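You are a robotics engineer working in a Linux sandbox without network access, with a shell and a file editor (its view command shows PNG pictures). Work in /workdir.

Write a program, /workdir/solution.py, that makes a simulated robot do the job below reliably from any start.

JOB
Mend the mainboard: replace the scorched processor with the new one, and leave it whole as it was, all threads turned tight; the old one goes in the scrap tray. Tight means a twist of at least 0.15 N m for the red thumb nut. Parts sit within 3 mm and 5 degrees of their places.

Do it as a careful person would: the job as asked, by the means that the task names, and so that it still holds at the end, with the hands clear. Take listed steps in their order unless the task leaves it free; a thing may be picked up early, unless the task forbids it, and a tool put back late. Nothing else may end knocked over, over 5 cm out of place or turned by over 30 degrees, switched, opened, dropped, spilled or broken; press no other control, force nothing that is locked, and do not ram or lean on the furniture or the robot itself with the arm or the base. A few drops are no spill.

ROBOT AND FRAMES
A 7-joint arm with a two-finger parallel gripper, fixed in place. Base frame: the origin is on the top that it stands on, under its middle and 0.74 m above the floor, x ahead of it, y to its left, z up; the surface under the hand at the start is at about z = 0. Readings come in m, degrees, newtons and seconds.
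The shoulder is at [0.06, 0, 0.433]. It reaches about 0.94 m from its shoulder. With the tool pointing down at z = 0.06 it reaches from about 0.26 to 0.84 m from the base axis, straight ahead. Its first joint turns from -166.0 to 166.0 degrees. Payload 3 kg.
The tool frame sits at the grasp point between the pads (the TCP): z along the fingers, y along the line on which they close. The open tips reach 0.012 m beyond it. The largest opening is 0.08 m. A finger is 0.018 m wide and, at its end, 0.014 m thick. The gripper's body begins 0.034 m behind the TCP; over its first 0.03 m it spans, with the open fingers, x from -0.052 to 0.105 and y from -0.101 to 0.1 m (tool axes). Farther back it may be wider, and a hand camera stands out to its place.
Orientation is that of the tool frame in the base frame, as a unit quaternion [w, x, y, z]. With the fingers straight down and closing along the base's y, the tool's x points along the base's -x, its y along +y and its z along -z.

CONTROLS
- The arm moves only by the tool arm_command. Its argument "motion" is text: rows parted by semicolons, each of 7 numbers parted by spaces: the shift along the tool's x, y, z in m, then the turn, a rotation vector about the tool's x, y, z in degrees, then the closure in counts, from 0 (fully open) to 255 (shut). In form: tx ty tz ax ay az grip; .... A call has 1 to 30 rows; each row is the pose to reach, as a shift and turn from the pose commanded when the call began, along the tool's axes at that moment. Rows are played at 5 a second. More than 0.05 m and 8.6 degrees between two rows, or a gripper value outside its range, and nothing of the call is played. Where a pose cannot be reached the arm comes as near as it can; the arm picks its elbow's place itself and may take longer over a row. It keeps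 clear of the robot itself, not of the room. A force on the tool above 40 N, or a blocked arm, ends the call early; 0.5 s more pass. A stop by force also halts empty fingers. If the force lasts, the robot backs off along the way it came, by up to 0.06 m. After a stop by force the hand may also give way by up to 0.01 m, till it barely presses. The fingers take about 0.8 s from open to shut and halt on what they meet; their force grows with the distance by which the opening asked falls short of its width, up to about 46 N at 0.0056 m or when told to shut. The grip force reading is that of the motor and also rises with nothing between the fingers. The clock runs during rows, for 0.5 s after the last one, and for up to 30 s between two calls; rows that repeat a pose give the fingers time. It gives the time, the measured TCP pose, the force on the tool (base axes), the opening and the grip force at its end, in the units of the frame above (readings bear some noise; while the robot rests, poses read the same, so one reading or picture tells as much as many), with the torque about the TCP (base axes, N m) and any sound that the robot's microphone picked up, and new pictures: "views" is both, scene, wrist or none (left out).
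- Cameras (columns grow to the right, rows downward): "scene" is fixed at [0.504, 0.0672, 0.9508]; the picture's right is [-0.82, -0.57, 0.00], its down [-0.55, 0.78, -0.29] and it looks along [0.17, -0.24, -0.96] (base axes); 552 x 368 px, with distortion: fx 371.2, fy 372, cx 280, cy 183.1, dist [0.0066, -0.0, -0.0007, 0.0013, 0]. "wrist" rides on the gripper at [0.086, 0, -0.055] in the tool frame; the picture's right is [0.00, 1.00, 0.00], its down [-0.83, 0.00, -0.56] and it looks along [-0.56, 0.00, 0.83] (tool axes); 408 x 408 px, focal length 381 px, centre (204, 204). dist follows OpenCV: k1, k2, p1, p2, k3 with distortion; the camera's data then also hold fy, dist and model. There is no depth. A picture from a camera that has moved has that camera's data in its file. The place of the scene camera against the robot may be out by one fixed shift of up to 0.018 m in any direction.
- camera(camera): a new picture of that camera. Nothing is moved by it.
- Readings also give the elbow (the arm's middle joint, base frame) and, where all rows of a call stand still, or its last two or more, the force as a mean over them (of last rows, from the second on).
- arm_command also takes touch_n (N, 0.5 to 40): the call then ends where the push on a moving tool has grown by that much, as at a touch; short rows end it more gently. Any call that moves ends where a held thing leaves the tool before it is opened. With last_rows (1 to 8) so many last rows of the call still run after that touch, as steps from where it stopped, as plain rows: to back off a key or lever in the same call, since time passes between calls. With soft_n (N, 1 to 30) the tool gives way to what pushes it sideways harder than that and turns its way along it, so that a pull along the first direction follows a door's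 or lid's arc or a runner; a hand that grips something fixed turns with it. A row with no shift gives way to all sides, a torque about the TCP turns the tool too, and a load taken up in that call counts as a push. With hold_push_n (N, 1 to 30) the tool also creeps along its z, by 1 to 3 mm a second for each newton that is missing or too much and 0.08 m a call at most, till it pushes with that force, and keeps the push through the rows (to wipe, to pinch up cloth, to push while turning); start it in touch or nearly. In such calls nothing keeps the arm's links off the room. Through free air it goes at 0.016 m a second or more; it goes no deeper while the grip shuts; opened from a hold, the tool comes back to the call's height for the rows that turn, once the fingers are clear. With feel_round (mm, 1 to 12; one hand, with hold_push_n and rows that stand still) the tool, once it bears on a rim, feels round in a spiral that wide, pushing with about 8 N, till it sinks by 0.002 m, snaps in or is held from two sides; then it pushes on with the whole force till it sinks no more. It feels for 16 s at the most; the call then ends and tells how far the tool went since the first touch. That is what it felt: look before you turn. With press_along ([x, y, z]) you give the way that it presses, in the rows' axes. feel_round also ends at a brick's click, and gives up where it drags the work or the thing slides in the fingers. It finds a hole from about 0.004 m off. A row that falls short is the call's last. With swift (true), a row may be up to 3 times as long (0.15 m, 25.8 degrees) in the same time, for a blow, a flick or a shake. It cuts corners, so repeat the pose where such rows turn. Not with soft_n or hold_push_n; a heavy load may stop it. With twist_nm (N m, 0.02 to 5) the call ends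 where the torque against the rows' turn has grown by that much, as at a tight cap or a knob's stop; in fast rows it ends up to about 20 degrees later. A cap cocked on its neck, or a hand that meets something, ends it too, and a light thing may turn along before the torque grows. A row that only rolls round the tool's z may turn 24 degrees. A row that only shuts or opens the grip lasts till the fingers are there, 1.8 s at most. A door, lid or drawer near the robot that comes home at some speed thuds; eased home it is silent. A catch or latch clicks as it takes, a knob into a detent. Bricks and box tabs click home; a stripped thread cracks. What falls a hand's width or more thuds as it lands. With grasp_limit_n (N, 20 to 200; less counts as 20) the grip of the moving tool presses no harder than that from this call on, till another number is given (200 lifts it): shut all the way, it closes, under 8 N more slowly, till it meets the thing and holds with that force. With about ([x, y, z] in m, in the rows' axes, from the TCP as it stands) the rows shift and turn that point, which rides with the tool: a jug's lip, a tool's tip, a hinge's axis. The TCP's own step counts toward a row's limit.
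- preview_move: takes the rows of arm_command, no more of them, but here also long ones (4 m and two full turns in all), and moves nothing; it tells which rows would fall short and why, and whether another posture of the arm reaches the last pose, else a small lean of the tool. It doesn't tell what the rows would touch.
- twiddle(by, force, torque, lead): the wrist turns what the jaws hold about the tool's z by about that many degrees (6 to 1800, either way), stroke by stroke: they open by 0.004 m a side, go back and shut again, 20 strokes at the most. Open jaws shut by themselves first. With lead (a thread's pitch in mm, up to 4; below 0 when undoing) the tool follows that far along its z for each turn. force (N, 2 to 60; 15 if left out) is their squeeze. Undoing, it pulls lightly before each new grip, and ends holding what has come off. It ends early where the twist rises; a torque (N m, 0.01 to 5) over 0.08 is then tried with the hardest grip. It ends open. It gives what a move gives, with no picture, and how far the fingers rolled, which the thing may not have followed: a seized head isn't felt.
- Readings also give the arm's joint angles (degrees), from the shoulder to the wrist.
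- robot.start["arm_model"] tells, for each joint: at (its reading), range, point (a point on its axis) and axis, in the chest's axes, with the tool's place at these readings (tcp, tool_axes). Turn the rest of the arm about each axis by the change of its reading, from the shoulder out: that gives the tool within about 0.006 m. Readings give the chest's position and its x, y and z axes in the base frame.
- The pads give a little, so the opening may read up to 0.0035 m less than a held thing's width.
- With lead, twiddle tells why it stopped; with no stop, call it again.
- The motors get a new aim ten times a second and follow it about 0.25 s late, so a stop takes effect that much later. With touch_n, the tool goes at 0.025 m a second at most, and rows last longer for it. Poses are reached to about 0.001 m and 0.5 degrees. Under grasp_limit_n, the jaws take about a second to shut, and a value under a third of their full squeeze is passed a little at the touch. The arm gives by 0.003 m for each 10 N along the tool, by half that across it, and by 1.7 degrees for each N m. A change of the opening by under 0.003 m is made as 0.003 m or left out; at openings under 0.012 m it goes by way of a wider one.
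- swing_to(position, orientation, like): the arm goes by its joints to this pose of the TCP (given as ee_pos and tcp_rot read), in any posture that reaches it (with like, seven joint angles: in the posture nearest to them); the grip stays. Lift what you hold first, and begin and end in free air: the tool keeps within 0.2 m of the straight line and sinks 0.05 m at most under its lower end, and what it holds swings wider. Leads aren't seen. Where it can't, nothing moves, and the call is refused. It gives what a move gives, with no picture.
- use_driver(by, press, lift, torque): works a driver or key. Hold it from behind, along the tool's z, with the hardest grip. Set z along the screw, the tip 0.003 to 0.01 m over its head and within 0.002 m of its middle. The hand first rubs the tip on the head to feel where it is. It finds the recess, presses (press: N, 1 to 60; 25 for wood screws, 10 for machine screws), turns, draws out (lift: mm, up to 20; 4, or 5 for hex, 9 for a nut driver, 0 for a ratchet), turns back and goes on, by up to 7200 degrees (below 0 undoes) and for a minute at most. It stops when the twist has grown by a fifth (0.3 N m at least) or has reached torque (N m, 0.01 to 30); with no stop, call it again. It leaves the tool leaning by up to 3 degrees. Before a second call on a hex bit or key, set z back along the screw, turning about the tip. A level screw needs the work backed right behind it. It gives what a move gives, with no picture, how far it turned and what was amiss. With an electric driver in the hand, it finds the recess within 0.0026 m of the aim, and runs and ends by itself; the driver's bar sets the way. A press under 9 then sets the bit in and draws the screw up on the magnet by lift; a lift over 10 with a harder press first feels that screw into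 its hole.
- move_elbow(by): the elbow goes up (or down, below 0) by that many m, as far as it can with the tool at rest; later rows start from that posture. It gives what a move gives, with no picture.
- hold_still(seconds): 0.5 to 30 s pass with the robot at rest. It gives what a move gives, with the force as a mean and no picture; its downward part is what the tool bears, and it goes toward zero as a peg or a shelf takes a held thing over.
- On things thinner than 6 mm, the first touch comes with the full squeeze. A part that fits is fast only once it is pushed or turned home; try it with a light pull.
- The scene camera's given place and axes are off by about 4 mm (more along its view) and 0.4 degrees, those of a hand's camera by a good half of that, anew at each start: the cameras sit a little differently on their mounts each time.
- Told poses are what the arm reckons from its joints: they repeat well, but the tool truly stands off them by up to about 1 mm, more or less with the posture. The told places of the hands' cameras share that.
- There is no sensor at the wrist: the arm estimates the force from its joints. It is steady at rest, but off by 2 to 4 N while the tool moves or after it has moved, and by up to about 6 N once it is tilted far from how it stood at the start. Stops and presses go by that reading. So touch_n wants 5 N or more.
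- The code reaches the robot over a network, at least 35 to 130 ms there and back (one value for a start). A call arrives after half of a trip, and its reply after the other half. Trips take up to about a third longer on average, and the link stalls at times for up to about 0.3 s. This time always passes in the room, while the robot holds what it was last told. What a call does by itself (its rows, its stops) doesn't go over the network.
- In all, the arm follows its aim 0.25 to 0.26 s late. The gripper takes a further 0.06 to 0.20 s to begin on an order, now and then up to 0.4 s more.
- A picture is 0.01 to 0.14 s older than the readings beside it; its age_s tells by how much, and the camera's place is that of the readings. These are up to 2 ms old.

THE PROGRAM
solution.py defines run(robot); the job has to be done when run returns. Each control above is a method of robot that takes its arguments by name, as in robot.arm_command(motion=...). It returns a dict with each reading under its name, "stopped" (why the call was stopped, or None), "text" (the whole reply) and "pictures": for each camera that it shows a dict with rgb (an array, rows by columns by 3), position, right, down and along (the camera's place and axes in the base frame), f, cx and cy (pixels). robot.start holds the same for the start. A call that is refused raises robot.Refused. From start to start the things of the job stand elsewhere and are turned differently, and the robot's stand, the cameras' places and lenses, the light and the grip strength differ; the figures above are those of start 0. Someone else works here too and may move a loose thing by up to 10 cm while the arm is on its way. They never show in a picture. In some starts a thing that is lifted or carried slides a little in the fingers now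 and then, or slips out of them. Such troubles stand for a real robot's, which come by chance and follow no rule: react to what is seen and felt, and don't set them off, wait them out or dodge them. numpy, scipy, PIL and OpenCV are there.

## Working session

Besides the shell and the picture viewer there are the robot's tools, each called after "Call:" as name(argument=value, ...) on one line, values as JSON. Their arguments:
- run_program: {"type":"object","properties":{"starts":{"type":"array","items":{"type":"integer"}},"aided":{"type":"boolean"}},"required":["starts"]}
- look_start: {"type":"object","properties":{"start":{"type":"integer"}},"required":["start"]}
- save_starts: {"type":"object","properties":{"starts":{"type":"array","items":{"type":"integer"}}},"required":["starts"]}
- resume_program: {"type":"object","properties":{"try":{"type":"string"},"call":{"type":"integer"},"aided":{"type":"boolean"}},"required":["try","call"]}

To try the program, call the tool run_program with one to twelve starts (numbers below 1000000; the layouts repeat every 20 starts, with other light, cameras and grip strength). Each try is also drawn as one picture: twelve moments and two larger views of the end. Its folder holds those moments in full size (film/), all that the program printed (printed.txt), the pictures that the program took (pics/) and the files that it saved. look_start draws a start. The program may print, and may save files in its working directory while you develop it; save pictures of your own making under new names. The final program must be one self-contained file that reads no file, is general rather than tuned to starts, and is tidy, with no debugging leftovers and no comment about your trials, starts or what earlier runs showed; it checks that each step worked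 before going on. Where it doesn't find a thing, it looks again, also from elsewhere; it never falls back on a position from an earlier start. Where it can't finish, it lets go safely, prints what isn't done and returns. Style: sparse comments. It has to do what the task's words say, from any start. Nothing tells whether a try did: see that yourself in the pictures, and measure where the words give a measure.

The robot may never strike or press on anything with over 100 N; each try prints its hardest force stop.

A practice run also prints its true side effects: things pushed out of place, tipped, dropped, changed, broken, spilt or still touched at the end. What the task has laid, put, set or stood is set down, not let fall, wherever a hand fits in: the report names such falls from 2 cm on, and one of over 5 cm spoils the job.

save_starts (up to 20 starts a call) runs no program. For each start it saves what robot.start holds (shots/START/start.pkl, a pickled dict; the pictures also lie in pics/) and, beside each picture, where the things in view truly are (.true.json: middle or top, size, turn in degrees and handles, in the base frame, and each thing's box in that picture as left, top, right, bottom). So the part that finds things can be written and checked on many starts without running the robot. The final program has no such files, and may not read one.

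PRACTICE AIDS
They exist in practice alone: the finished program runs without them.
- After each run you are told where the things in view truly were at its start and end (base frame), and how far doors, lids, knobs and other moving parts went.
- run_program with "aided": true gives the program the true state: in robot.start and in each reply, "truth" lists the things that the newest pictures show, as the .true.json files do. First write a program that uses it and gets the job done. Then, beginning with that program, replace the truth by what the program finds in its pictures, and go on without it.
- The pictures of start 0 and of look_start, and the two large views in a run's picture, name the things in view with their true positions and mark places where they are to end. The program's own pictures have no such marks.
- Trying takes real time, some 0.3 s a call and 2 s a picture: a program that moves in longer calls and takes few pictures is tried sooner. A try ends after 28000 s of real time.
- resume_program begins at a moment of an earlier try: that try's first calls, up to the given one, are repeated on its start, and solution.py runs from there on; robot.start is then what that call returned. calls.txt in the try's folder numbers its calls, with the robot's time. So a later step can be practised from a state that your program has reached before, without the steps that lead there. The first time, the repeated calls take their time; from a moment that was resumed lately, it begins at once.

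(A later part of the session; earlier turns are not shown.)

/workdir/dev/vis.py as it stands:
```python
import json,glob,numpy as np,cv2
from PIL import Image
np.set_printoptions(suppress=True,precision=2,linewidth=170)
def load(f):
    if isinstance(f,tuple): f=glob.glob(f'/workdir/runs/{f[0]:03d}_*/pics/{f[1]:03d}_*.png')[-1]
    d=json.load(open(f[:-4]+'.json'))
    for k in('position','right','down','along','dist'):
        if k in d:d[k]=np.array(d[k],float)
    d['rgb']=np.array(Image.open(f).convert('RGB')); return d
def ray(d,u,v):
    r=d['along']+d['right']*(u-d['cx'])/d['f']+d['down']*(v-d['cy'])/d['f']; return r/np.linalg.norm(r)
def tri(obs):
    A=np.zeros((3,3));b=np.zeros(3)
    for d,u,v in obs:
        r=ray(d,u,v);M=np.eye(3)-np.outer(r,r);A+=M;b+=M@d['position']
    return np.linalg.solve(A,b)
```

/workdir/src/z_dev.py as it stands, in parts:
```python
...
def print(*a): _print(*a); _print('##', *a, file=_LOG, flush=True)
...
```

```bash
cd /workdir && cat src/i_job.py src/z_dev.py; cat dev/build.sh dev/sum.sh dev/lg.sh dev/ed.py
```

```text
# ---------------------------------------------------------------- the job

PITCH, TIGHT = 0.7, 0.15


class Job(Bench):
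    def __init__(self, arm):
        super().__init__(arm)
        self.ground, self.spots, self.tight_heights = None, {}, {}

    def plan_parking(self, part):
        """Look for bare bench for a part, leaving room for the cooler."""
        self.ground = Ground([next(self.wide_views(self.board.pose.p))], self.board.pose)
        if part is not self.cooler and self.cooler.mounted:
            self.choose_spot(self.cooler)
        self.choose_spot(part)

    def choose_spot(self, part):
        studs = [self.board.pose(nut.seat.p) for nut in self.nuts if part in self.nuts and nut is not part]
        near = flat(self.board.pose(part.seat.p), self.board.pose.yaw)
        spot = self.ground.spot(part.hold.footprint, near, studs)
        if spot is None:
            raise Stuck(f'there is no room on the bench for the {part.name}')
        self.ground.reserve(spot, np.add(part.hold.footprint, (-5, 5, -15, 15)))
        self.spots[part] = spot

    def grip_turn(self, part, pose, destination=None):
        """The way to hold a part that leaves room for the hand, and for the wrist at both places."""
        def cost(turn):
            points = (pose @ hand((0, 0, part.hold.height), turn))(underside(part.hold.opening))
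            crowding = max(0, (skyline(self.obstacles(part), points, 4) - points[:, 2]).max())
            strain = max(abs(wrist_turn(at.p, at.yaw + turn)) for at in (pose, destination or pose))
            return (5 * max(strain, WRIST_PLAY) + 10 * round(crowding) + self.ground.danger(points)
                    + 0.01 * abs(wrap(turn)))
        return min(part.hold.turns, key=cost)

    def close_on(self, part, tool):
        """Bring the open fingers down round a part."""
        above = tool.nudged(np.r_[0, 0, -30, 0, 0, 0])
        if abs(wrap(above.yaw - self.arm.yaw)) > 5 or apart(above.p, self.arm.aim.p) > 4:
            self.travel(above)
        else:
            self.arm.go(above, 10)
        touch = self.arm.feel(tool)
        if touch is not None and touch > part.hold.slack:
            self.arm.go(above, 10)
            raise Mishap(f'the fingers met something beside the {part.name}')
        if touch is not None:
            self.arm.rise(0.4)

    def take(self, part):
        self.arm.grasp(part.hold.squeeze)
        if abs(self.arm.width - part.hold.width) > 2.5:
            self.arm.jaws(part.hold.opening)
            raise Mishap(f'the fingers did not get the {part.name}')
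        self.load, self.grip = part, self.arm.pose.inv() @ part.pose
        self.grip.p[1] = 0
        part.mounted = False
        self.arm.rise(15, 2.5)

    def pick(self, part, destination=None):
        self.arm.jaws(part.hold.opening)
        if part.mounted:
            turn = self.grip_turn(part, part.pose, destination)
            self.over_board(part.seat @ hand((0, 0, part.hold.height + 55), turn))
        else:
            self.locate(part, lambda pose: pose.yaw + self.grip_turn(part, pose, destination))
            turn = self.grip_turn(part, part.pose, destination)
        self.close_on(part, part.pose @ hand((0, 0, part.hold.height), turn))
        self.take(part)

    def release(self):
        part = self.load
        part.pose = self.pose_of(part)
        self.load = None
        self.arm.jaws(part.hold.opening)
        self.arm.rise(35, 10)

    def set_down(self, place):
        """Stand the load on a level surface; tell whether that was where it should be."""
        part = self.load
        self.travel((place @ self.grip.inv()).raised(38))
        self.watch_load(self.arm.view())
        tool = place @ self.grip.inv()
        self.arm.go(tool.raised(38))
        touch = self.arm.feel(tool, beyond=8)
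        if touch is None or touch > 10:
            self.arm.go(tool.raised(45))
            return False
        self.release()
        part.pose = flat(part.pose.p, part.pose.yaw).at_height(place.p[2])
        return True

    def park(self, part):
        for _ in range(4):
            if self.set_down(self.spots[part]):
                return
            self.choose_spot(part)
        raise Stuck(f'the {part.name} could not be set down')

    def insert(self, seat, entry):
        """Lower the load into its seat on the board; it begins to enter that much higher."""
        part = self.load
        for shift in (0, 0, 0.6, -0.6, 1.1, -1.1):
            self.watch_load(self.over_board((seat @ self.grip.inv()).raised(entry + 24)))
            tool = self.board.pose @ seat @ self.grip.inv()
            tool = tool.shifted(rot('z', tool.yaw) @ (shift, 0, 0))
            self.arm.go(tool.raised(entry + 10), 5)
            touch = self.arm.feel(tool, beyond=5)
            if touch is not None and touch < 2:
                self.release()
                part.pose, part.mounted = self.board.pose @ seat, True
                return
            self.arm.rise(12, 3)
        raise Mishap(f'the {part.name} does not go into its place')

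    def confirm_seated(self, part):
        view = self.over_board(part.seat @ hand((0, 0, 75), self.grip_turn(self.new, self.new.pose)))
        seat = self.board.pose @ part.seat
        match = track([view], part.model, seat, (2, 2, 1, 2, 2, 2), self.boxes(part), 5)
        known = match.score > LIKELY and self.identify(part, match)
        off = seat.step_to(part.pose)
        if not known or np.linalg.norm(off[:3]) > 2.2 or np.linalg.norm(off[3:]) > 3:
            part.mounted = False
            raise Mishap(f'the {part.name} does not sit right')

    def engage(self, nut, lead_room=0.0):
        """Centre the open fingers round a nut on its stud; tell how high it sits."""
        self.arm.jaws(NUT_HOLD.opening)
        turn = bearing(nut.pose.p) + 30 - self.board.pose.yaw
        view = self.over_board(hand(nut.seat.raised(90).p, turn))
        match = best(track([view], NUT, self.board.pose @ nut.seat.raised(up), (0.1, 0.1, 3, 0, 0, 0),
                           self.boxes(nut), 6) for up in (0, 3, 6))
        if match.score < LIKELY:
            nut.mounted = False
            raise Mishap(f'the {nut.name} is not on its stud')
        height = match.pose.p[2] - self.board.pose.p[2]
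        nut.pose = self.board.pose @ nut.seat.at_height(height)
        self.tight_heights.setdefault(nut, height)
        level = max(68.3, height + 32.5 + lead_room)
        self.close_on(nut, self.board.pose @ hand(nut.seat.at_height(level).p, turn))
        return height

    def remove_nut(self, nut):
        if self.load is not nut:
            self.plan_parking(nut)
        for _ in range(8):
            if not nut.mounted:
                break
            self.engage(nut)
            hang = self.arm.pose.p[2] - nut.pose.p[2]
            self.arm.twiddle(by=-1800, lead=-PITCH, force=25)
            if self.arm.closure == 255 and self.arm.pose.p[2] - hang > NUT_PERCH:
                nut.pose = flat(self.arm.pose.raised(-hang).p, self.arm.yaw)
                self.take(nut)
        else:
            raise Stuck(f'the {nut.name} does not come off')
        if self.load is not nut:
            self.pick(nut, self.spots[nut])
        self.park(nut)

    def remove_cooler(self):
        if self.load is not self.cooler:
            self.plan_parking(self.cooler)
            self.pick(self.cooler, self.spots[self.cooler])
        self.park(self.cooler)

    def scrap_old(self):
        def over_tray(pose):
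            return pose.yaw + self.grip_turn(self.old, pose.raised(TRAY_FLOOR))

        if self.load is not self.old:
            self.locate(self.tray, over_tray)
            self.pick(self.old)
        self.locate(self.tray, over_tray)
        tool = hand(self.tray.pose.p, over_tray(self.tray.pose))
        if not self.set_down(flat(self.tray.pose.raised(TRAY_FLOOR).p, (tool @ self.grip).yaw)):
            raise Mishap('the floor of the tray was not felt')
        self.locate(self.old, lambda pose: tool.yaw)
        self.locate(self.tray, over_tray)
        if apart(self.old.pose.p, self.tray.pose.p) > 25 or self.old.pose.tilt > 10:
            raise Mishap('the scorched processor does not lie in the tray')

    def fit(self, part, entry):
        if not part.mounted:
            if self.load is not part:
                self.pick(part, self.board.pose)
            self.insert(part.seat, entry)
        self.confirm_seated(part)

    def fit_nut(self, nut):
        """Put a nut on its stud and run it down to just short of the cooler."""
        if not nut.mounted:
            if self.load is not nut:
                self.pick(nut)
            perch = nut.seat.at_height(NUT_PERCH)
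            turn = bearing(self.board.pose.p) + 30 - self.board.pose.yaw
            self.insert(perch.turned((hand((0, 0, 0), turn) @ self.grip).yaw), 5)
        for _ in range(8):
            turns = (self.engage(nut, 4) - self.tight_heights[nut] - 0.2) / PITCH
            if turns < 0.5:
                return
            if self.arm.twiddle(by=min(1800, 360 * turns), lead=PITCH, force=20, torque=0.08) and turns < 1.5:
                return
        raise Stuck(f'the {nut.name} does not run down its stud')

    def tighten(self, nut):
        """Turn a nut on till the wrist has felt the full twist and the pads slip on it."""
        self.engage(nut)
        firm = []
        for _ in range(24):
            twist = self.arm.wring(NUT_HOLD.width + 8)
            firm += [twist] * (twist > 0.07)
            if len(firm) >= 2 and max(firm) >= TIGHT:
                return
        raise Stuck(f'the {nut.name} does not get tight')

    def steps(self):
        first, second = self.nuts
        return [('find the mainboard', self.survey),
                ('take off the first nut', lambda: self.remove_nut(first)),
                ('take off the second nut', lambda: self.remove_nut(second)),
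                ('lift off the cooler', self.remove_cooler),
                ('put the scorched processor in the scrap tray', self.scrap_old),
                ('seat the new processor', lambda: self.fit(self.new, 5.5)),
                ('put the cooler back', lambda: self.fit(self.cooler, 12)),
                ('screw on the first nut', lambda: self.fit_nut(first)),
                ('screw on the second nut', lambda: self.fit_nut(second)),
                ('tighten the first nut', lambda: self.tighten(first)),
                ('tighten the second nut', lambda: self.tighten(second)),
                ('make sure that the first nut is still tight', lambda: self.tighten(first))]

    def attempt(self, step):
        for _ in range(6):
            try:
                return step()
            except (Mishap, self.arm.robot.Refused) as mishap:
                print('Trying again:', mishap)
                if self.load and not self.arm.held_width:
                    self.load.pose, self.load = self.pose_of(self.load), None
        raise Stuck('it went wrong too often')

    def withdraw(self):
        self.arm.go(self.arm.aim.at_height(250))


def run(robot):
    job = Job(Arm(robot))
    steps = job.steps()
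    try:
        while steps:
            job.attempt(steps[0][1])
            print('Done:', steps.pop(0)[0])
    except Stuck as reason:
        print(f'Stopped: {reason}. Not done:', '; '.join(name for name, _ in steps))
    job.withdraw()


# ================================================================ DEV ONLY
import sys as _sys, pickle as _pickle, traceback as _tb, json as _json
np.set_printoptions(suppress=True, precision=2, linewidth=200)
_NAMES = ('processor', 'finned cooler', 'red thumb nut', 'scorched processor', 'mainboard', 'scrap tray', 'chip stand')
_LOG = open('log.txt', 'w')
_print = print
def print(*a): _print(*a); _print('##', *a, file=_LOG, flush=True)
def _log(*a): _print(*a, file=_LOG, flush=True)
def _where():
    return '>'.join(f.name for f in _tb.extract_stack() if f.filename == _where.__code__.co_filename and not f.name.startswith(('_', '<', 'run', 'attempt', 'play', 'follow', 'go')))
class _Spy:
    def __init__(s, r):
        s.r = r; s.start = r.start; s.Refused = r.Refused; s.n = 0; s.seen = {}; s.views = {}; s.last = r.start; s.hook = None
    def __getattr__(s, name):
        def _call(**k):
            r = getattr(s.r, name)(**k); s.n += 1
            if name == 'camera':
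                _log(s.n, 'PIC', k['camera'], _where())
                s.views[s.n] = dict(p=s.last['ee_pos'], q=s.last['tcp_rot'], w=s.last['width'], where=_where(), truth=r.get('truth'), mount=list(_J[0].arm.mount))
                for t in r.get('truth') or []:
                    if t['name'] in _NAMES and 'centre' in t:
                        key = (t['name'], tuple(t['centre']), t['tilt'], tuple(t['foot_top_z']), round(t['yaw']) % 360)
                        if key not in s.seen:
                            s.seen[key] = 1; _log('      T', t['name'], np.round(np.array(t['centre']) * 1e3), t['yaw'], t['tilt'], t['foot_top_z'])
                return r
            s.last = r
            q = r['tcp_rot']; P = Pose(np.array(r['ee_pos']) * 1e3, Rotation.from_quat([q[1], q[2], q[3], q[0]]).as_matrix())
            extra = ' | '.join(l[:150] for l in r['text'].split('\n') if not l.startswith(('chest', 'elbow', 'truth', 'time', 'ee_pos', 'tcp_rot', 'force:', 'torque', 'width', 'gripper_f', 'joint', 'mean force')))
            o = {a: b for a, b in k.items() if a != 'motion'}
            _log(s.n, f"t{r['time']:.0f}", _where(), o or '', np.round(P.p, 1), f"y{P.yaw:.1f} tl{180 - P.tilt:.1f} F{r['force']} Tz{r['torque'][2]} w{r['width'] * 1e3:.1f}/{r['gripper_force']} q3,7 {r['joint angles'][2]:.0f},{r['joint angles'][6]:.0f}", extra.replace('the force on the tool changed by as much as was asked; the commanded pose', 'TOUCH')[:260])
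            if s.hook: s.hook(s, r)
            return s.last
        return _call
_track = track
def track(views, model, guess, freedom, boxes=(), reach=12, frame=None):
    m = _track(views, model, guess, freedom, boxes, reach, frame)
    name = {id(v): k for k, v in globals().items() if k in ('BOARD', 'NUT', 'CHIP', 'COOLER', 'TRAY')}[id(model)]
    caller = _sys._getframe(1).f_code.co_name
    names = [x.name for x in _tb.extract_stack()][:-1]
    caller = [n for n in names if not n.startswith('<') and n not in ('best', 'fit')][-1]
    f = frame or guess
    text = ' '.join(map(str, ('      fit', caller, name, f'{m.score:.2f}/{m.fits[-1].expected}', np.round(m.pose.p, 2), f'y{m.pose.yaw:.2f} tl{m.pose.tilt:.1f}', 'd', f.step_to(m.pose @ guess.inv() @ f))))
    if caller == 'watch_load': text += f' grip {(f.inv() @ m.pose).p}'
    m.fits[0].text = text
    if 'best' not in names and (m.score > 0.45 or caller != 'search'): _log(text)
    return m
_best = best
def best(ms):
    m = _best(ms); _log(m.fits[0].text, '*'); return m
_wring = Arm.wring
def _wring2(self, *a):
    t = _wring(self, *a); T = self.robot.r.camera(camera='wrist').get('truth') if self.robot.start.get('truth') else None; self.robot.n += T is not None
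    if T is not None: self.robot.views[self.robot.n] = dict(where='skip')
    _log(f'   >> twist {t:.2f}', [(x['yaw'], x['foot_top_z'][0]) for x in T or [] if x['name'] == 'red thumb nut' and apart(np.array(x['centre']) * 1e3, self.aim.p) < 10]); return t
Arm.wring = _wring2
_J = []
_init = Job.__init__
def _init2(self, arm):
    _init(self, arm); _J.append(self)
Job.__init__ = _init2
_attempt = Job.attempt
_STATES = {}
def _attempt2(self, step):
    robot = self.arm.robot; self.arm.robot = None; reading = self.arm.reading; self.arm.reading = None
    def _flat(o):
        if isinstance(o, Pose): return ('P', o.p.tolist(), o.R.tolist())
        return o
    _STATES[robot.n] = dict(mount=list(self.arm.mount), closure=self.arm.closure, parts={p.name: (_flat(p.pose), p.mounted) for p in self.parts + [self.board, self.tray]})
    self.arm.robot = robot; self.arm.reading = reading
    _log('==== STEP', len(_STATES) - 1, 'at call', robot.n)
    return _attempt(self, step)
Job.attempt = _attempt2
_run = run
def run(robot):
    spy = _Spy(robot)
    try:
        if '_setup' in globals(): _setup(spy)
        _run(spy)
    except Exception:
        _log(_tb.format_exc()); _print(_tb.format_exc())
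    finally:
        _print('\n' * 3000)
        _json.dump(spy.views, open('views.json', 'w')); _json.dump(_STATES, open('states.json', 'w'))
cd /workdir; cat src/[a-e]_*.py > dev/V.py; cat src/[a-y]_*.py > dev/S.py
if [ "$1" = dev ]; then cat dev/S.py src/z_dev.py $2 $3 > solution.py; fi
if [ "$1" = final ]; then cp dev/S.py solution.py; fi
python -c "import ast;ast.parse(open('/workdir/solution.py').read())"
cd /workdir/runs; for d in $1_start*; do echo "== $d: done $(grep -c '## Done' $d/log.txt)"; grep '##\|Error' $d/log.txt | grep -v '## Done' | cut -c1-130 | uniq -c; done
# lg.sh run fromstep tostep [exclude regex]
awk "/==== STEP $2 /{f=1} /==== STEP $3 /{f=0} f" /workdir/runs/$1/log.txt | grep -v "${4:-travel  \|>jaws\| PIC }" | sed 's/ q3,7 [-0-9,]*//; s/now lies on the row.*//; s/ F\[[^]]*\] Tz[-0-9.]*//; s/^\([0-9]*\) t[0-9]* [a-z_>]*>\([a-z_]*>[a-z_]*\) /\1 \2 /; s/  */ /g' | cut -c1-190
def sub(f,a,b):
    import glob
    f=glob.glob(f'/workdir/src/{f}_*')[0] if len(f)==1 else f
    s=open(f).read(); assert s.count(a)==1,(f,a,s.count(a)); open(f,'w').write(s.replace(a,b))
def between(f,a,b,new):
    import glob
    f=glob.glob(f'/workdir/src/{f}_*')[0] if len(f)==1 else f
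    s=open(f).read(); assert s.count(a)==1,(f,a,s.count(a)); i=s.index(a); j=s.index(b,i+1) if b else len(s); open(f,'w').write(s[:i]+new+s[j:])
```

View /workdir/start0/pics/000_scene.png

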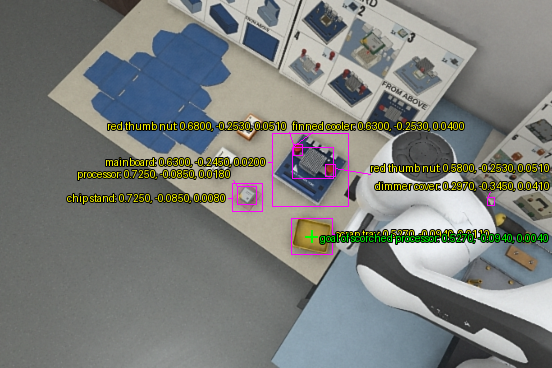

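```bash
cd /workdir && ls runs runs/014_start20 dev && cat dev/data.py && grep -o '^[0-9]* t[0-9]* [a-z_>]*\|\[ *[-0-9. ]*\] y[-0-9.]*\|q3,7 [-0-9,]*' runs/014_start21/log.txt | head -0; grep 'q3,7' runs/014_start21/log.txt | sed 's/ F\[.*q3,7/ q/; s/{.*}//' | cut -c1-150 | head -90
```

```text
dev:
S.py
V.py
base.py
build.sh
crop.py
data.py
ed.py
fitboard.py
fitparts.py
last.sh
lg.sh
mont.py
sum.sh
t1.py
t2.py
t3.py
t4.py
t5.py
t6.py
t7.py
t8.py
t9.py
v_core.py
v_models.py
vis.py
x1.py
x2.py

runs:
002_start1
003_start14
004_start14
005_start14
006_start14
007_start14
008_start14
009_start10
009_start17
009_start19
009_start4
009_start7
009_start8
010_start14
011_start11
011_start3
012_start11
012_start3
013_start11
013_start3
014_start20
014_start21
014_start22
014_start25
014_start26
014_start31

runs/014_start20:
calls.txt
film
film.png
log.txt
pics
printed.txt
solution.py
states.json
views.json
import json,glob,re,numpy as np,cv2
from PIL import Image
from vis import load
def CAM(S): return S.Pose([86.15,-.05,-53.9],S.Rotation.from_matrix(np.array([[0,-.8269,-.5624],[1,0,0],[0,-.5624,.8269]])).as_matrix())
def toolpose(S,d):
    """tool pose from camera pose with the mount of the run's first picture (nominal if unknown)"""
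    cam=S.View(d).told
    nom=S.Pose([85.7,0,-54.5],np.array([[0,-.8265,-.5628],[1,0,0],[0,-.5628,.8265]]))
    return cam@nom.inv()
def runviews(S,run):
    log=json.load(open(f'/workdir/runs/{run}/log.json'))
    fs=sorted(glob.glob(f'/workdir/runs/{run}/pics/*wrist.png'))[1:]
    out=[]
    for f,l in zip(fs,log):
        q=l['q']; tool=S.Pose(np.array(l['p'])*1e3,S.Rotation.from_quat([q[1],q[2],q[3],q[0]]).as_matrix())
        v=S.View(load(f),tool=tool,width=l['w']*1e3); v.truth=l['truth']; v.name=f; out.append(v)
    return out
def fview(S,f,w):
    d=load(f); v=S.View(d,tool=toolpose(S,d),width=w); v.name=str(f); return v
def draw(ms,scale=2,k=-1):
    fits=[m.fits[k] for m in ms]
    v=fits[0].view
    im=cv2.resize(v.rgb.astype(np.uint8),None,fx=scale,fy=scale,interpolation=cv2.INTER_CUBIC)
    for f in fits:
        uv=(v.project(f.pose(f.points))+.5)*scale-.5; m=np.abs(f.misses())
        for p,e in zip(uv,m):
            cv2.circle(im,(int(p[0]*16),int(p[1]*16)),20,(0,255,0) if e<0.6 else (255,255,0) if e<1.2 else (255,0,255),-1,cv2.LINE_AA,4)
    cv2.putText(im,' '.join(f'{f.score:.2f}' for f in ms),(5,20),0,.7,(255,0,255),2)
    return im
def sheet(ims,cols,out='/workdir/pics/m.png'):
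    h=max(i.shape[0] for i in ims);w=max(i.shape[1] for i in ims)
    W=np.zeros((h*((len(ims)+cols-1)//cols),w*cols,3),np.uint8)
    for k,i in enumerate(ims): W[h*(k//cols):h*(k//cols)+i.shape[0],w*(k%cols):w*(k%cols)+i.shape[1]]=i
    Image.fromarray(W).save(out)
def views(S,run,match=''):
    """views of a dev run, by call number"""
    L=json.load(open(f'/workdir/runs/{run}/views.json')); out={}
    fs=[f for f in sorted(glob.glob(f'/workdir/runs/{run}/pics/*.png'),key=lambda f:int(f.split('/')[-1].split('_')[0])) if '/000_' not in f][-len(L):]
    for (n,l),f in zip(L.items(),fs):
        if not re.search(match,l['where']) or l['where']=='skip': continue
        q=l['q']; tool=S.Pose(np.array(l['p'])*1e3,S.Rotation.from_quat([q[1],q[2],q[3],q[0]]).as_matrix())
        v=S.View(load(f),np.array(l['mount']),CAM(S),l['w']*1e3) if 'wrist' in f else S.View(load(f))
        v.truth=l['truth']; v.name=l['where']; v.file=f; out[int(n)]=v
    return out
1 t1 survey>scout  [544.1  29.4 370.3] y0.1 tl0.1 q -15,5 
3 t10 survey>wide_views>gaze>travel  [ 397.4 -181.   369.9] y-24.5 tl0.1 q -26,8 
5 t15 survey>travel  [ 581.  -253.8  139.3] y-99.5 tl0.2 q -23,55 
7 t19 survey>travel  [ 581.4 -254.5  109.1] y-24.6 tl0.2 q -7,-9 
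9 t23 survey>travel  [ 581.3 -254.5  139.2] y55.6 tl0.1 q 8,-75 
11 t27 survey>travel  [ 581.5 -254.5  119.8] y135.3 tl0.3 q 22,-142 
13 t32 remove_nut>plan_parking>wide_views>gaze>travel  [ 394.4 -171.3  370.1] y-23.7 tl0.2 q 20,-13 
14 t33 remove_nut>plan_parking>wide_views>gaze>travel  [ 394.6 -171.3  370. ] y-23.3 tl0.1 q 20,-13 
16 t36 remove_nut>engage>jaws  [ 395.2 -172.3  369.9] y-23.4 tl0.1 q 20,-13 
17 t40 remove_nut>engage>over_board>travel  [ 530.6 -253.2  121.6] y4.4 tl0.2 q 15,-17 
19 t41 remove_nut>engage>close_on  [ 530.8 -253.7   98.5] y4.4 tl0.2 q 13,-16 
20 t43 remove_nut>engage>close_on>feel  [ 530.6 -253.3   81.6] y4.4 tl0.2 q 12,-15 
21 t46 remove_nut>engage>close_on>feel  [ 530.4 -253.1   68.1] y4.4 tl0.2 q 10,-15 
22 t118 remove_nut>twiddle  [ 531.1 -252.7   70.4] y-154.8 tl0.5 q 34,-193 fingers rolled: -921.0 | strokes: 7
23 t120 remove_nut>engage>jaws  [ 531.1 -252.6   70.4] y-154.8 tl0.5 q 34,-193 
24 t125 remove_nut>engage>over_board>travel  [ 530.8 -252.7  109.7] y50.7 tl0.3 q 12,-65 
25 t127 remove_nut>engage>over_board>travel  [ 531.2 -253.5  122.1] y4.5 tl0.2 q 4,-29 
27 t129 remove_nut>engage>close_on  [ 531.2 -253.5   98.6] y4.6 tl0.2 q 4,-28 
28 t130 remove_nut>engage>close_on>feel  [ 531.2 -253.    81.3] y4.6 tl0.2 q 3,-28 
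29 t133 remove_nut>engage>close_on>feel  [ 531.1 -253.4   68.5] y4.6 tl0.2 q 3,-28 
30 t198 remove_nut>twiddle  [ 530.5 -253.1   70. ] y-155.3 tl0.2 q 33,-194 fingers rolled: -920.0 | strokes: 6
31 t199 remove_nut>engage>jaws  [ 530.5 -253.1   69.9] y-155.3 tl0.2 q 33,-194 
32 t204 remove_nut>engage>over_board>travel  [ 530.3 -252.7  109.5] y50.6 tl0.2 q 11,-66 
33 t207 remove_nut>engage>over_board>travel  [ 530.5 -253.5  121.2] y4.6 tl0.3 q 3,-30 
35 t208 remove_nut>engage>close_on  [ 530.  -253.7   98.1] y4.6 tl0.2 q 3,-30 
36 t210 remove_nut>engage>close_on>feel  [ 530.2 -253.7   81.3] y4.6 tl0.2 q 2,-30 
37 t213 remove_nut>engage>close_on>feel  [ 530.8 -253.6   68.2] y4.6 tl0.3 q 2,-29 
38 t236 remove_nut>twiddle  [ 530.7 -253.6   73.7] y-155.4 tl0.4 q 33,-194 fingers rolled: -380.0 | strokes: 3 | stopped: it has come off its thread a
39 t237 remove_nut>take>grasp  [ 530.7 -253.6   73.6] y-155.4 tl0.4 q 33,-194 
40 t239 remove_nut>take>rise  [ 530.3 -253.    89.3] y-155.4 tl0.4 q 35,-195 
41 t244 remove_nut>park>set_down>travel  [ 598.6 -129.9   71.5] y90.0 tl0.6 q 17,-82 
43 t245 remove_nut>park>set_down  [ 597.9 -127.4   67. ] y90.0 tl0.5 q 16,-82 
44 t247 remove_nut>park>set_down>feel  [ 598.3 -127.4   42. ] y90.0 tl0.5 q 14,-81 
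45 t250 remove_nut>park>set_down>feel  [ 598.1 -127.3   32.7] y90.0 tl0.6 q 14,-81 stopped in row 13: TOUCH now lies on the row's line, as far along a
46 t251 remove_nut>park>set_down>feel  [ 598.1 -127.3   32.7] y90.0 tl0.6 q 14,-81 stopped in row 4: TOUCH now lies on the row's line, as far along as
47 t252 remove_nut>park>set_down>release>jaws  [ 598.1 -127.3   32.6] y90.0 tl0.6 q 14,-81 
48 t254 remove_nut>park>set_down>release>rise  [ 598.7 -128.1   67.8] y90.0 tl0.6 q 16,-82 
49 t258 remove_nut>plan_parking>wide_views>gaze>travel  [ 394.4 -173.   369.5] y-23.4 tl0.4 q 17,-12 
51 t264 remove_nut>engage>over_board>travel  [ 631.  -253.5  121.2] y8.0 tl0.1 q 15,-20 
53 t265 remove_nut>engage>close_on  [ 631.  -253.4   98.5] y8.0 tl0.1 q 14,-19 
54 t266 remove_nut>engage>close_on>feel  [ 630.3 -253.2   80.9] y8.0 tl0.2 q 13,-19 
55 t270 remove_nut>engage>close_on>feel  [ 631.  -253.3   68.3] y8.0 tl0.2 q 12,-19 
56 t341 remove_nut>twiddle  [ 630.3 -252.8   70.3] y-162.5 tl0.7 q 34,-190 fingers rolled: -911.0 | strokes: 7
57 t343 remove_nut>engage>jaws  [ 630.3 -252.8   70.3] y-162.5 tl0.7 q 34,-190 
58 t348 remove_nut>engage>over_board>travel  [ 630.2 -252.9  113.6] y39.6 tl0.3 q 10,-55 
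59 t350 remove_nut>engage>over_board>travel  [ 630.1 -253.4  121.9] y8.4 tl0.1 q 4,-29 
61 t351 remove_nut>engage>close_on  [ 630.4 -252.4   98.6] y8.4 tl0.1 q 3,-29 
62 t353 remove_nut>engage>close_on>feel  [ 630.4 -252.7   80.9] y8.4 tl0.1 q 3,-29 
63 t356 remove_nut>engage>close_on>feel  [ 630.4 -252.7   68.2] y8.4 tl0.1 q 3,-29 
64 t420 remove_nut>twiddle  [ 630.5 -252.6   70. ] y-162.1 tl0.7 q 32,-192 fingers rolled: -910.0 | strokes: 6
65 t421 remove_nut>engage>jaws  [ 630.5 -252.6   69.9] y-162.1 tl0.7 q 32,-192 
66 t426 remove_nut>engage>over_board>travel  [ 630.5 -253.   114. ] y39.4 tl0.4 q 8,-57 
67 t428 remove_nut>engage>over_board>travel  [ 630.4 -253.2  121.7] y8.3 tl0.3 q 2,-31 
69 t430 remove_nut>engage>close_on  [ 629.9 -253.1   98.2] y8.3 tl0.3 q 2,-31 
70 t432 remove_nut>engage>close_on>feel  [ 630.2 -253.    80.6] y8.3 tl0.4 q 1,-30 
71 t435 remove_nut>engage>close_on>feel  [ 630.6 -252.8   68.2] y8.3 tl0.3 q 1,-30 
72 t458 remove_nut>twiddle  [ 630.4 -252.8   74.1] y-162.1 tl0.5 q 33,-192 fingers rolled: -370.0 | strokes: 3 | stopped: it has come off its thread a
73 t459 remove_nut>take>grasp  [ 630.4 -252.8   74. ] y-162.1 tl0.5 q 33,-192 
74 t461 remove_nut>take>rise  [ 630.2 -252.1   88.9] y-162.1 tl0.5 q 34,-193 
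75 t466 remove_nut>park>set_down>travel  [ 683.7 -297.1   77.1] y41.7 tl0.6 q 8,-62 
76 t469 remove_nut>park>set_down>travel  [ 712.5 -322.6   71.1] y-45.0 tl0.6 q -8,13 
78 t470 remove_nut>park>set_down  [ 713.3 -321.7   70.9] y-45.0 tl0.6 q -8,14 
79 t472 remove_nut>park>set_down>feel  [ 712.9 -321.1   46.1] y-45.0 tl0.6 q -8,14 
80 t477 remove_nut>park>set_down>feel  [ 713.5 -321.6   32.7] y-45.0 tl0.3 q -7,14 stopped in row 19: TOUCH now lies on the row's line, as far along a
81 t478 remove_nut>park>set_down>release>jaws  [ 713.5 -321.6   32.6] y-45.0 tl0.3 q -7,14 
82 t479 remove_nut>park>set_down>release>rise  [ 712.9 -321.4   67.3] y-45.0 tl0.3 q -8,13 
83 t483 remove_cooler>plan_parking>wide_views>gaze>travel  [ 394.7 -172.4  370.4] y-23.4 tl0.3 q -10,0 
85 t485 remove_cooler>pick>jaws  [ 394.7 -172.4  370.5] y-23.4 tl0.3 q -10,0 
86 t489 remove_cooler>pick>over_board>travel  [ 580.3 -253.9  101.6] y0.3 tl0.0 q -5,-32 
88 t490 remove_cooler>pick>close_on  [ 580.9 -253.7   77. ] y0.3 tl0.0 q -5,-32 
89 t492 remove_cooler>pick>close_on>feel  [ 580.5 -253.    59.6] y0.3 tl0.0 q -4,-32 
90 t495 remove_cooler>pick>close_on>feel  [ 580.3 -252.7   46.2] y0.3 tl0.0 q -4,-33 
91 t496 remove_cooler>pick>take>grasp  [ 580.3 -252.9   46.7] y0.1 tl0.0 q -4,-32 
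92 t498 remove_cooler>pick>take>rise  [ 580.  -253.    61.8] y0.1 tl0.0 q -4,-32 
93 t502 remove_cooler>park>set_down>travel  [ 721.9 -193.8   58.3] y-75.0 tl0.1 q -19,44 
95 t503 remove_cooler>park>set_down  [ 722.4 -192.7   58.2] y-75.0 tl0.1 q -19,44 
96 t505 remove_cooler>park>set_down>feel  [ 721.6 -192.8   33.7] y-75.0 tl0.1 q -18,44 
97 t508 remove_cooler>park>set_down>feel  [ 722.1 -192.4   20.5] y-75.0 tl0.1 q -18,44 stopped in row 16: TOUCH now lies on the row's line, as far alo
98 t510 remove_cooler>park>set_down>release>jaws  [ 722.1 -192.4   20.4] y-75.0 tl0.1 q -18,44 
99 t511 remove_cooler>park>set_down>release>rise  [ 722.2 -192.1   55.8] y-75.0 tl0.1 q -18,44 
100 t515 scrap_old>locate>sightings>wide_views>gaze>travel  [ 395.  -171.3  369.9] y-23.8 tl0.2 q -27,9 
102 t519 scrap_old>locate>sightings>gaze>travel  [484.8 -48.  150.3] y-71.3 tl0.2 q -12,54 
104 t524 scrap_old>locate>close_look>travel  [491.4 -80.4 129.3] y83.8 tl0.1 q 15,-75 
105 t528 scrap_old>locate>close_look>travel  [ 495.9 -100.   117.5] y176.7 tl0.2 q 29,-154 
107 t532 scrap_old>locate>sightings>wide_views>gaze>travel  [ 518.  -394.8  300. ] y66.6 tl0.3 q 22,-101 
109 t538 scrap_old>locate>sightings>gaze>travel  [478.8 -45.  150.1] y-71.0 tl0.1 q 7,71 
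110 t539 scrap_old>locate>sightings>gaze>travel  [478.7 -45.1 150. ] y-71.0 tl0.1 q 7,71 
112 t545 scrap_old>locate>close_look>travel  [489.8 -79.  124.4] y84.5 tl0.1 q 29,-60 
113 t548 scrap_old>locate>close_look>travel  [497.  -99.1 109.6] y177.4 tl0.0 q 41,-144 
115 t550 scrap_old>pick>jaws  [497.  -99.  109.5] y177.4 tl0.0 q 41,-144 
```

```bash
cd /workdir && grep 'q3,7' runs/014_start21/log.txt | sed 's/ F\[.*q3,7/ q/; s/{.*}//' | cut -c1-150 | sed -n '91,150p'; python - <<'E'
import pickle,glob
s=pickle.load(open(sorted(glob.glob('/workdir/shots/*/start.pkl'))[0],'rb'))
print(s.keys()); print(s['arm_model'])
E
```

```text
116 t555 scrap_old>pick>over_board>travel  [ 545.8 -189.5   95.7] y19.8 tl0.3 q 16,-20 
117 t559 scrap_old>pick>over_board>travel  [ 580.  -253.2   86.1] y-90.0 tl0.2 q -2,61 
119 t560 scrap_old>pick>close_on  [ 580.6 -253.5   60.8] y-90.0 tl0.2 q -2,61 
120 t562 scrap_old>pick>close_on>feel  [ 581.1 -253.5   44.3] y-90.0 tl0.2 q -2,61 
121 t565 scrap_old>pick>close_on>feel  [ 580.8 -253.2   31.6] y-90.0 tl0.2 q -2,61 
122 t566 scrap_old>pick>take>grasp  [ 580.7 -253.2   31.6] y-90.0 tl0.2 q -2,61 
123 t568 scrap_old>pick>take>rise  [ 580.9 -253.3   46.2] y-90.0 tl0.2 q -2,61 
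124 t574 scrap_old>locate>close_look>travel  [ 530.3 -162.6   54.5] y66.6 tl0.2 q 20,-50 
125 t578 scrap_old>locate>close_look>travel  [495.9 -98.9  59.7] y176.4 tl0.0 q 32,-137 
127 t580 scrap_old>set_down>travel  [495.7 -99.   51.4] y176.9 tl0.0 q 31,-137 
129 t581 scrap_old>set_down  [495.4 -99.7  51.4] y176.9 tl0.5 q 31,-137 
130 t583 scrap_old>set_down>feel  [495.4 -99.7  26.8] y176.9 tl0.5 q 28,-134 
131 t586 scrap_old>set_down>feel  [495.  -99.8  16.9] y176.9 tl0.5 q 27,-133 stopped in row 13: TOUCH now lies on the row's line, as far along as the 
132 t587 scrap_old>set_down>feel  [495.  -99.7  16.8] y176.9 tl0.4 q 27,-132 stopped in row 4: TOUCH now lies on the row's line, as far along as the t
133 t588 scrap_old>set_down>release>jaws  [495.  -99.7  16.8] y176.9 tl0.4 q 27,-132 
134 t589 scrap_old>set_down>release>rise  [495.4 -99.5  51.4] y176.9 tl0.4 q 31,-136 
135 t591 scrap_old>locate>close_look>travel  [495.4 -98.6  68.5] y176.9 tl0.3 q 33,-139 
137 t596 scrap_old>locate>sightings>wide_views>gaze>travel  [329.5 -64.6 318.9] y19.8 tl0.1 q 51,-68 
138 t598 scrap_old>locate>sightings>wide_views>gaze>travel  [296.1 -58.8 369.7] y-11.3 tl0.3 q 44,-40 
140 t604 scrap_old>locate>sightings>gaze>travel  [654.5 -34.7 165. ] y-67.0 tl0.1 q 113,23 
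142 t607 scrap_old>locate>sightings>gaze>travel  [471.1 -48.5 164.7] y-71.3 tl0.0 q 107,13 
144 t613 scrap_old>locate>close_look>travel  [486.6 -80.8 104.7] y83.7 tl0.3 q 120,-149 
145 t616 scrap_old>locate>close_look>travel  [495.1 -95.2  76.5] y157.7 tl0.6 q 161,-208 out of reach, approached as far as the arm can: row 10 (row 1
146 t617 scrap_old>locate>close_look>travel  [495.8 -95.1  83.1] y160.7 tl0.6 q 160,-210 out of reach, approached as far as the arm can: row 3 (row 3:
147 t618 scrap_old>locate>close_look>travel  [496.6 -94.9  93.4] y165.9 tl1.5 q 160,-209 out of reach, approached as far as the arm can: row 4 (row 4:
148 t620 scrap_old>locate>close_look>travel  [496.7 -95.1  99.2] y168.3 tl1.5 q 159,-210 out of reach, approached as far as the arm can: row 3 (row 3:
149 t621 scrap_old>locate>close_look>travel  [497.7 -94.2 105.3] y171.3 tl2.0 q 159,-210 out of reach, approached as far as the arm can: row 4 (row 4:
150 t622 scrap_old>locate>close_look>travel  [497.7 -93.9 107.3] y172.3 tl2.5 q 158,-209 out of reach, approached as far as the arm can: row 3 (row 3:
151 t624 withdraw  [497.5 -94.2 250.4] y172.3 tl2.5 q 121,-186 
dict_keys(['stopped', 'text', 'time', 'ee_pos', 'tcp_rot', 'force', 'torque', 'width', 'gripper_force', 'joint angles', 'elbow', 'chest position', 'chest axes', 'pictures', 'arm_model'])
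{'at': [-20.24, -3.79, -0.02, 150.66, -0.01, 33.15, -20.25], 'range': [[-164.0, 164.0], [-99.0, 99.0], [-164.0, 164.0], [6.0, 174.0], [-164.0, 164.0], [-33.0, 179.0], [-209.0, 119.0]], 'point': [[0.06, 0.0, 0.0], [0.06, 0.0, 0.0], [0.0404, 0.0072, 0.3153], [0.1176, -0.0213, 0.3208], [0.3793, -0.1178, 0.0443], [0.3793, -0.1178, 0.0443], [0.4619, -0.1483, -0.0627]], 'axis': [[0.0, 0.0, 1.0], [0.3459, 0.9383, 0.0], [-0.062, 0.0229, 0.9978], [0.3462, 0.9382, 0.0], [0.5127, -0.1892, -0.8375], [0.3462, 0.9382, 0.0], [-0.0003, 0.0001, -1.0]], 'slides': [False, False, False, False, False, False, False], 'tcp': [0.4618, -0.1483, -0.1627], 'tool_axes': [[-1.0, 0.0, 0.0003], [0.0, 1.0, 0.0001], [-0.0003, 0.0001, -1.0]]}
```

```bash
cd /workdir && cat dev/t7.py; sh dev/lg.sh 014_start26 7 9 | head -70
```

```text
import S
from S import *
from data import *
from scipy.optimize import least_squares
items=[]
for run in ('011_start11','011_start3'):
    V=views(S,run)
    for n,v in V.items():
        if v.tool is None: continue
        for t in v.truth:
            if t['name']=='red thumb nut' and 'centre' in t:
                c=np.array(t['centre'])*1e3; z=(c[2]-19+t['foot_top_z'][0]*1e3+t['foot_top_z'][1]*1e3-38)/3
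                if apart(c,v.tool.p)<6 and v.tool.p[2]-z<100:
                    held=v.tool.p[2]-z<50
                    items.append((run[-2:],n,v,flat([c[0],c[1],z],v.tool.yaw),held))
def mk(d): return Turned([(d[0],d[1],d[2]),(d[3],d[2],d[4]),(d[5],d[4],d[6])],middle=(0,0,24),radius=11,period=1)
for d in ([7.04,-.25,10.3,4,25.3,10.62,37.35],[7,0,10,4.5,26,10.8,38],[7.1,0,11,4.5,26,10.75,38]):
    M=mk(d); print(d)
    for run,n,v,g,held in items:
        if held:
            m=track([v],M,g,(4,4,4,0,0,0),reach=8); print(run,n,f'{m.score:.2f}',g.step_to(m.pose)[:3], (v.tool.inv()@m.pose).p)
    r=np.array([np.r_[m.score,g.step_to(m.pose)[:3]] for run,n,v,g,held in items if not held for m in [track([v],M,g,(4,4,0,0,0,0),reach=8)]]); print(r.mean(0),r.std(0))
==== STEP 7 at call 180
 fit locate NUT 0.94/99 [ 534.64 -376.46 0.13] y-94.28 tl0.0 d [-0.13 0.59 -0. 0. -0. -4.1 ] *
184 pick>close_on [ 534.7 -376.1 63.1] y-94.0 tl0.1 w36.0/0.0 
185 close_on>feel {'touch_n': 7} [ 534.7 -376.5 46.3] y-94.0 tl0.1 w36.0/0.0 
186 close_on>feel {'touch_n': 5} [ 534.6 -376.4 33.2] y-94.1 tl0.1 w36.0/0.0 
187 take>grasp {'grasp_limit_n': 30} [ 534.6 -376.4 33. ] y-94.5 tl0.1 w21.1/27.7 
188 take>rise [ 534.7 -376.3 48. ] y-94.5 tl0.1 w21.1/27.5 
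 T red thumb nut [ 481. -252. 84.] 40.0 0 [0.065, 0.103]
 fit watch_board BOARD 0.93/221 [ 530.14 -252.3 0.13] y-0.12 tl0.0 d [-0.1 0.13 0. 0. -0. 0.03]
 fit watch_load NUT 0.75/64 [ 480.52 -251.92 65.46] y4.81 tl0.4 d [-0.21 0.05 -0.17 -0.06 -0.18 0. ] grip [-0.32 0.08 32.69]
 fit watch_load NUT 0.86/65 [ 478.56 -251.99 67.96] y4.80 tl2.7 d [ 3.1 0.2 -2.64 0.04 -2.57 0.01] grip [ 1.62 0.18 30.19] *
191 t680 fit_nut>insert [ 483. -252.8 81.2] y4.6 tl2.4 w21.1/27.1 
192 insert>feel {'touch_n': 5} [ 483.4 -252. 73.7] y4.6 tl2.4 w21.1/27.6 stopped in row 11: TOUCH 
193 insert>feel {'touch_n': 5} [ 483.4 -252. 73.7] y4.6 tl2.4 w21.1/27.5 stopped in row 3: TOUCH 
194 insert>rise [ 483.7 -251.6 85.4] y4.6 tl2.3 w21.1/27.4 
 T red thumb nut [ 483. -252. 81.] 40.0 3 [0.061, 0.1]
 fit watch_board BOARD 0.93/211 [ 530.2 -252.4 0.13] y-0.05 tl0.0 d [ 0.06 -0.1 0. 0. 0. 0.07]
 fit watch_load NUT 0.83/65 [ 480.13 -252. 65.05] y4.70 tl0.1 d [-0.02 -0.02 -0.03 0.04 -0.04 0.04] grip [ 1.58 0.14 30.16]
 fit watch_load NUT 0.87/64 [ 479.55 -252.04 65.86] y4.75 tl0.8 d [ 0.82 -0.04 1.16 -0.01 -0.65 -0.01] grip [ 2.2 0.14 29.37] *
197 t689 fit_nut>insert [ 483. -252. 81.6] y4.6 tl2.4 w21.1/26.8 
198 insert>feel {'touch_n': 5} [ 483.7 -252.5 73.8] y4.6 tl2.4 w21.1/27.6 stopped in row 11: TOUCH 
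199 insert>feel {'touch_n': 5} [ 483.7 -252.5 73.8] y4.6 tl2.4 w21.1/27.1 stopped in row 4: TOUCH 
200 insert>rise [ 483.6 -252.4 85.7] y4.6 tl2.3 w21.1/26.8 
 T red thumb nut [ 483. -253. 81.] 40.0 3 [0.061, 0.1]
 fit watch_board BOARD 0.94/211 [ 530.27 -252.39 0.13] y-0.05 tl0.0 d [ 0.07 0.01 0. 0. 0. -0. ]
 fit watch_load NUT 0.84/65 [ 480.2 -252.82 64.93] y4.65 tl0.2 d [ 0.02 -0. -0.02 0.04 -0.04 0.05] grip [ 1.58 0.11 30.14]
 fit watch_load NUT 0.88/64 [ 479.58 -252.86 65.77] y4.68 tl0.8 d [ 0.88 -0. 1.15 0.02 -0.63 0.01] grip [ 2.24 0.13 29.33] *
203 t698 fit_nut>insert [ 483.6 -252.3 81.2] y4.6 tl2.4 w21.1/27.4 
204 insert>feel {'touch_n': 5} [ 484. -252.2 73.5] y4.6 tl2.4 w21.1/27.1 stopped in row 11: TOUCH 
205 insert>feel {'touch_n': 5} [ 484. -252.2 73.5] y4.6 tl2.4 w21.1/27.3 stopped in row 3: TOUCH 
206 insert>rise [ 483.8 -252.1 85.4] y4.6 tl2.4 w21.1/26.9 
 T red thumb nut [ 483. -252. 82.] 40.0 3 [0.062, 0.101]
 fit watch_board BOARD 0.94/213 [ 530.17 -252.37 0.13] y-0.09 tl0.0 d [-0.1 0.02 0. 0. -0. -0.04]
 fit watch_load NUT 0.81/65 [ 480.47 -251.9 65.67] y4.69 tl0.2 d [ 0.06 0.03 0.03 0.01 -0.09 0.01] grip [ 1.59 0.14 30.18]
 fit watch_load NUT 0.83/65 [ 480.78 -251.88 65.28] y4.69 tl0.3 d [-0.12 0.04 -3.59 0.01 -0.02 0.01] grip [ 1.26 0.13 30.55] *
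209 t707 fit_nut>insert [ 481.9 -252.3 80.9] y4.7 tl2.8 w21.1/27.7 
210 insert>feel {'touch_n': 5} [ 482.3 -252.7 72.2] y4.7 tl2.9 w21.1/27.6 stopped in row 12: TOUCH 
211 insert>feel {'touch_n': 5} [ 481.9 -252.7 71.9] y4.7 tl2.9 w21.1/27.0 stopped in row 4: TOUCH 
212 insert>rise [ 482.6 -252.4 83.7] y4.7 tl2.9 w21.1/27.5 
 T red thumb nut [ 483. -252. 81.] 40.0 3 [0.061, 0.101]
 fit watch_board BOARD 0.93/210 [ 530.28 -252.45 0.13] y-0.06 tl0.0 d [ 0.12 -0.08 0. 0. 0. 0.04]
 fit watch_load NUT 0.84/65 [ 480.36 -252.47 65.13] y4.72 tl0.4 d [ 0.1 -0.01 -0.11 0.02 -0.02 0.02] grip [ 1.68 0.12 30.07]
 fit watch_load NUT 0.89/65 [ 479.97 -252.49 65.63] y4.71 tl0.4 d [ 0.55 0.01 -0.58 0.05 -0.09 0.03] grip [ 2.1 0.12 29.6 ] *
215 t716 fit_nut>insert [ 484.8 -251.8 80.9] y4.7 tl2.9 w21.1/27.1 
216 insert>feel {'touch_n': 5} [ 485. -252.4 73.8] y4.7 tl2.9 w21.1/27.0 stopped in row 11: TOUCH 
217 insert>feel {'touch_n': 5} [ 485. -252.4 73.8] y4.7 tl2.9 w21.1/27.6 stopped in row 3: TOUCH 
218 insert>rise [ 484.8 -251.6 85.2] y4.7 tl2.9 w21.1/27.6 
 T red thumb nut [ 483. -253. 81.] 40.0 3 [0.061, 0.101]
 fit watch_board BOARD 0.93/210 [ 530.17 -252.47 0.13] y-0.09 tl0.0 d [-0.11 -0.02 0. 0. -0. -0.03]
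 fit watch_load NUT 0.84/63 [ 479.96 -252.57 65.02] y4.70 tl0.1 d [ 0.12 -0. -0.1 -0. -0.07 -0. ] grip [ 1.77 0.11 29.98]
 fit watch_load NUT 0.90/64 [ 479.16 -252.62 66.11] y4.69 tl0.8 d [ 1.22 0.01 0.83 0.01 -0.75 0.01] grip [ 2.62 0.13 28.92] *
221 t725 fit_nut>insert [ 482.1 -252.5 81.1] y4.7 tl2.8 w21.1/27.0 
222 insert>feel {'touch_n': 5} [ 482.2 -252.6 72.2] y4.7 tl2.8 w21.1/27.4 stopped in row 12: TOUCH 
223 insert>feel {'touch_n': 5} [ 481.8 -252.4 71.4] y4.7 tl2.6 w21.1/27.5 stopped in row 4: TOUCH 
224 insert>feel {'touch_n': 5} [ 481.9 -252.4 69.8] y4.7 tl2.8 w21.1/27.4 stopped in row 4: TOUCH 
225 insert>feel {'touch_n': 5} [ 481.9 -252.4 69.8] y4.7 tl2.8 w21.1/27.2 stopped in row 3: TOUCH 
226 insert>rise [ 482.3 -251.9 81.6] y4.7 tl2.8 w21.1/27.1 
## Trying again: the first nut does not go into its place
 T red thumb nut [ 482. -253. 81.] 40.0 5 [0.061, 0.102]
 fit watch_board BOARD 0.94/210 [ 530.15 -252.44 0.13] y-0.08 tl0.0 d [-0.02 0.02 0. 0. -0. 0.01]
 fit watch_load NUT 0.74/64 [ 478.77 -252.73 65.77] y4.69 tl0.1 d [ 1.06 0.02 -0.19 0. 0.11 0. ] grip [ 2.88 0.14 29.79]
 fit watch_load NUT 0.92/66 [ 477.83 -252.8 66.8 ] y4.71 tl1.1 d [ 1.43 0.01 0.87 -0.04 1.19 -0.02] grip [ 3.87 0.15 28.81] *
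229 t737 fit_nut>insert [ 484.5 -252.2 80.2] y4.7 tl1.6 w21.1/27.6 
230 insert>feel {'touch_n': 5} [ 485.2 -252.3 73.7] y4.7 tl1.6 w21.1/27.5 stopped in row 10: TOUCH 
231 insert>feel {'touch_n': 5} [ 485.2 -252.3 73.7] y4.7 tl1.6 w21.1/27.9 stopped in row 3: TOUCH 
232 insert>rise [ 485. -252.2 85.2] y4.7 tl1.6 w21.1/27.4 
 T red thumb nut [ 484. -253. 80.] 40.0 4 [0.06, 0.1]
 fit watch_board BOARD 0.94/219 [ 530.25 -252.54 0.13] y-0.05 tl0.0 d [ 0.1 -0.1 0. 0. 0. 0.03]
 fit watch_load NUT 0.89/66 [ 480.16 -252.96 65.29] y4.73 tl0.0 d [-0.1 0.01 0.16 0.01 -0.04 0.01] grip [ 3.75 0.15 28.97]
 fit watch_load NUT 0.87/66 [ 480.08 -252.98 65.41] y4.73 tl0.1 d [-0.05 0.01 2.04 0.03 -0.08 0.01] grip [ 3.84 0.15 28.86] *
```

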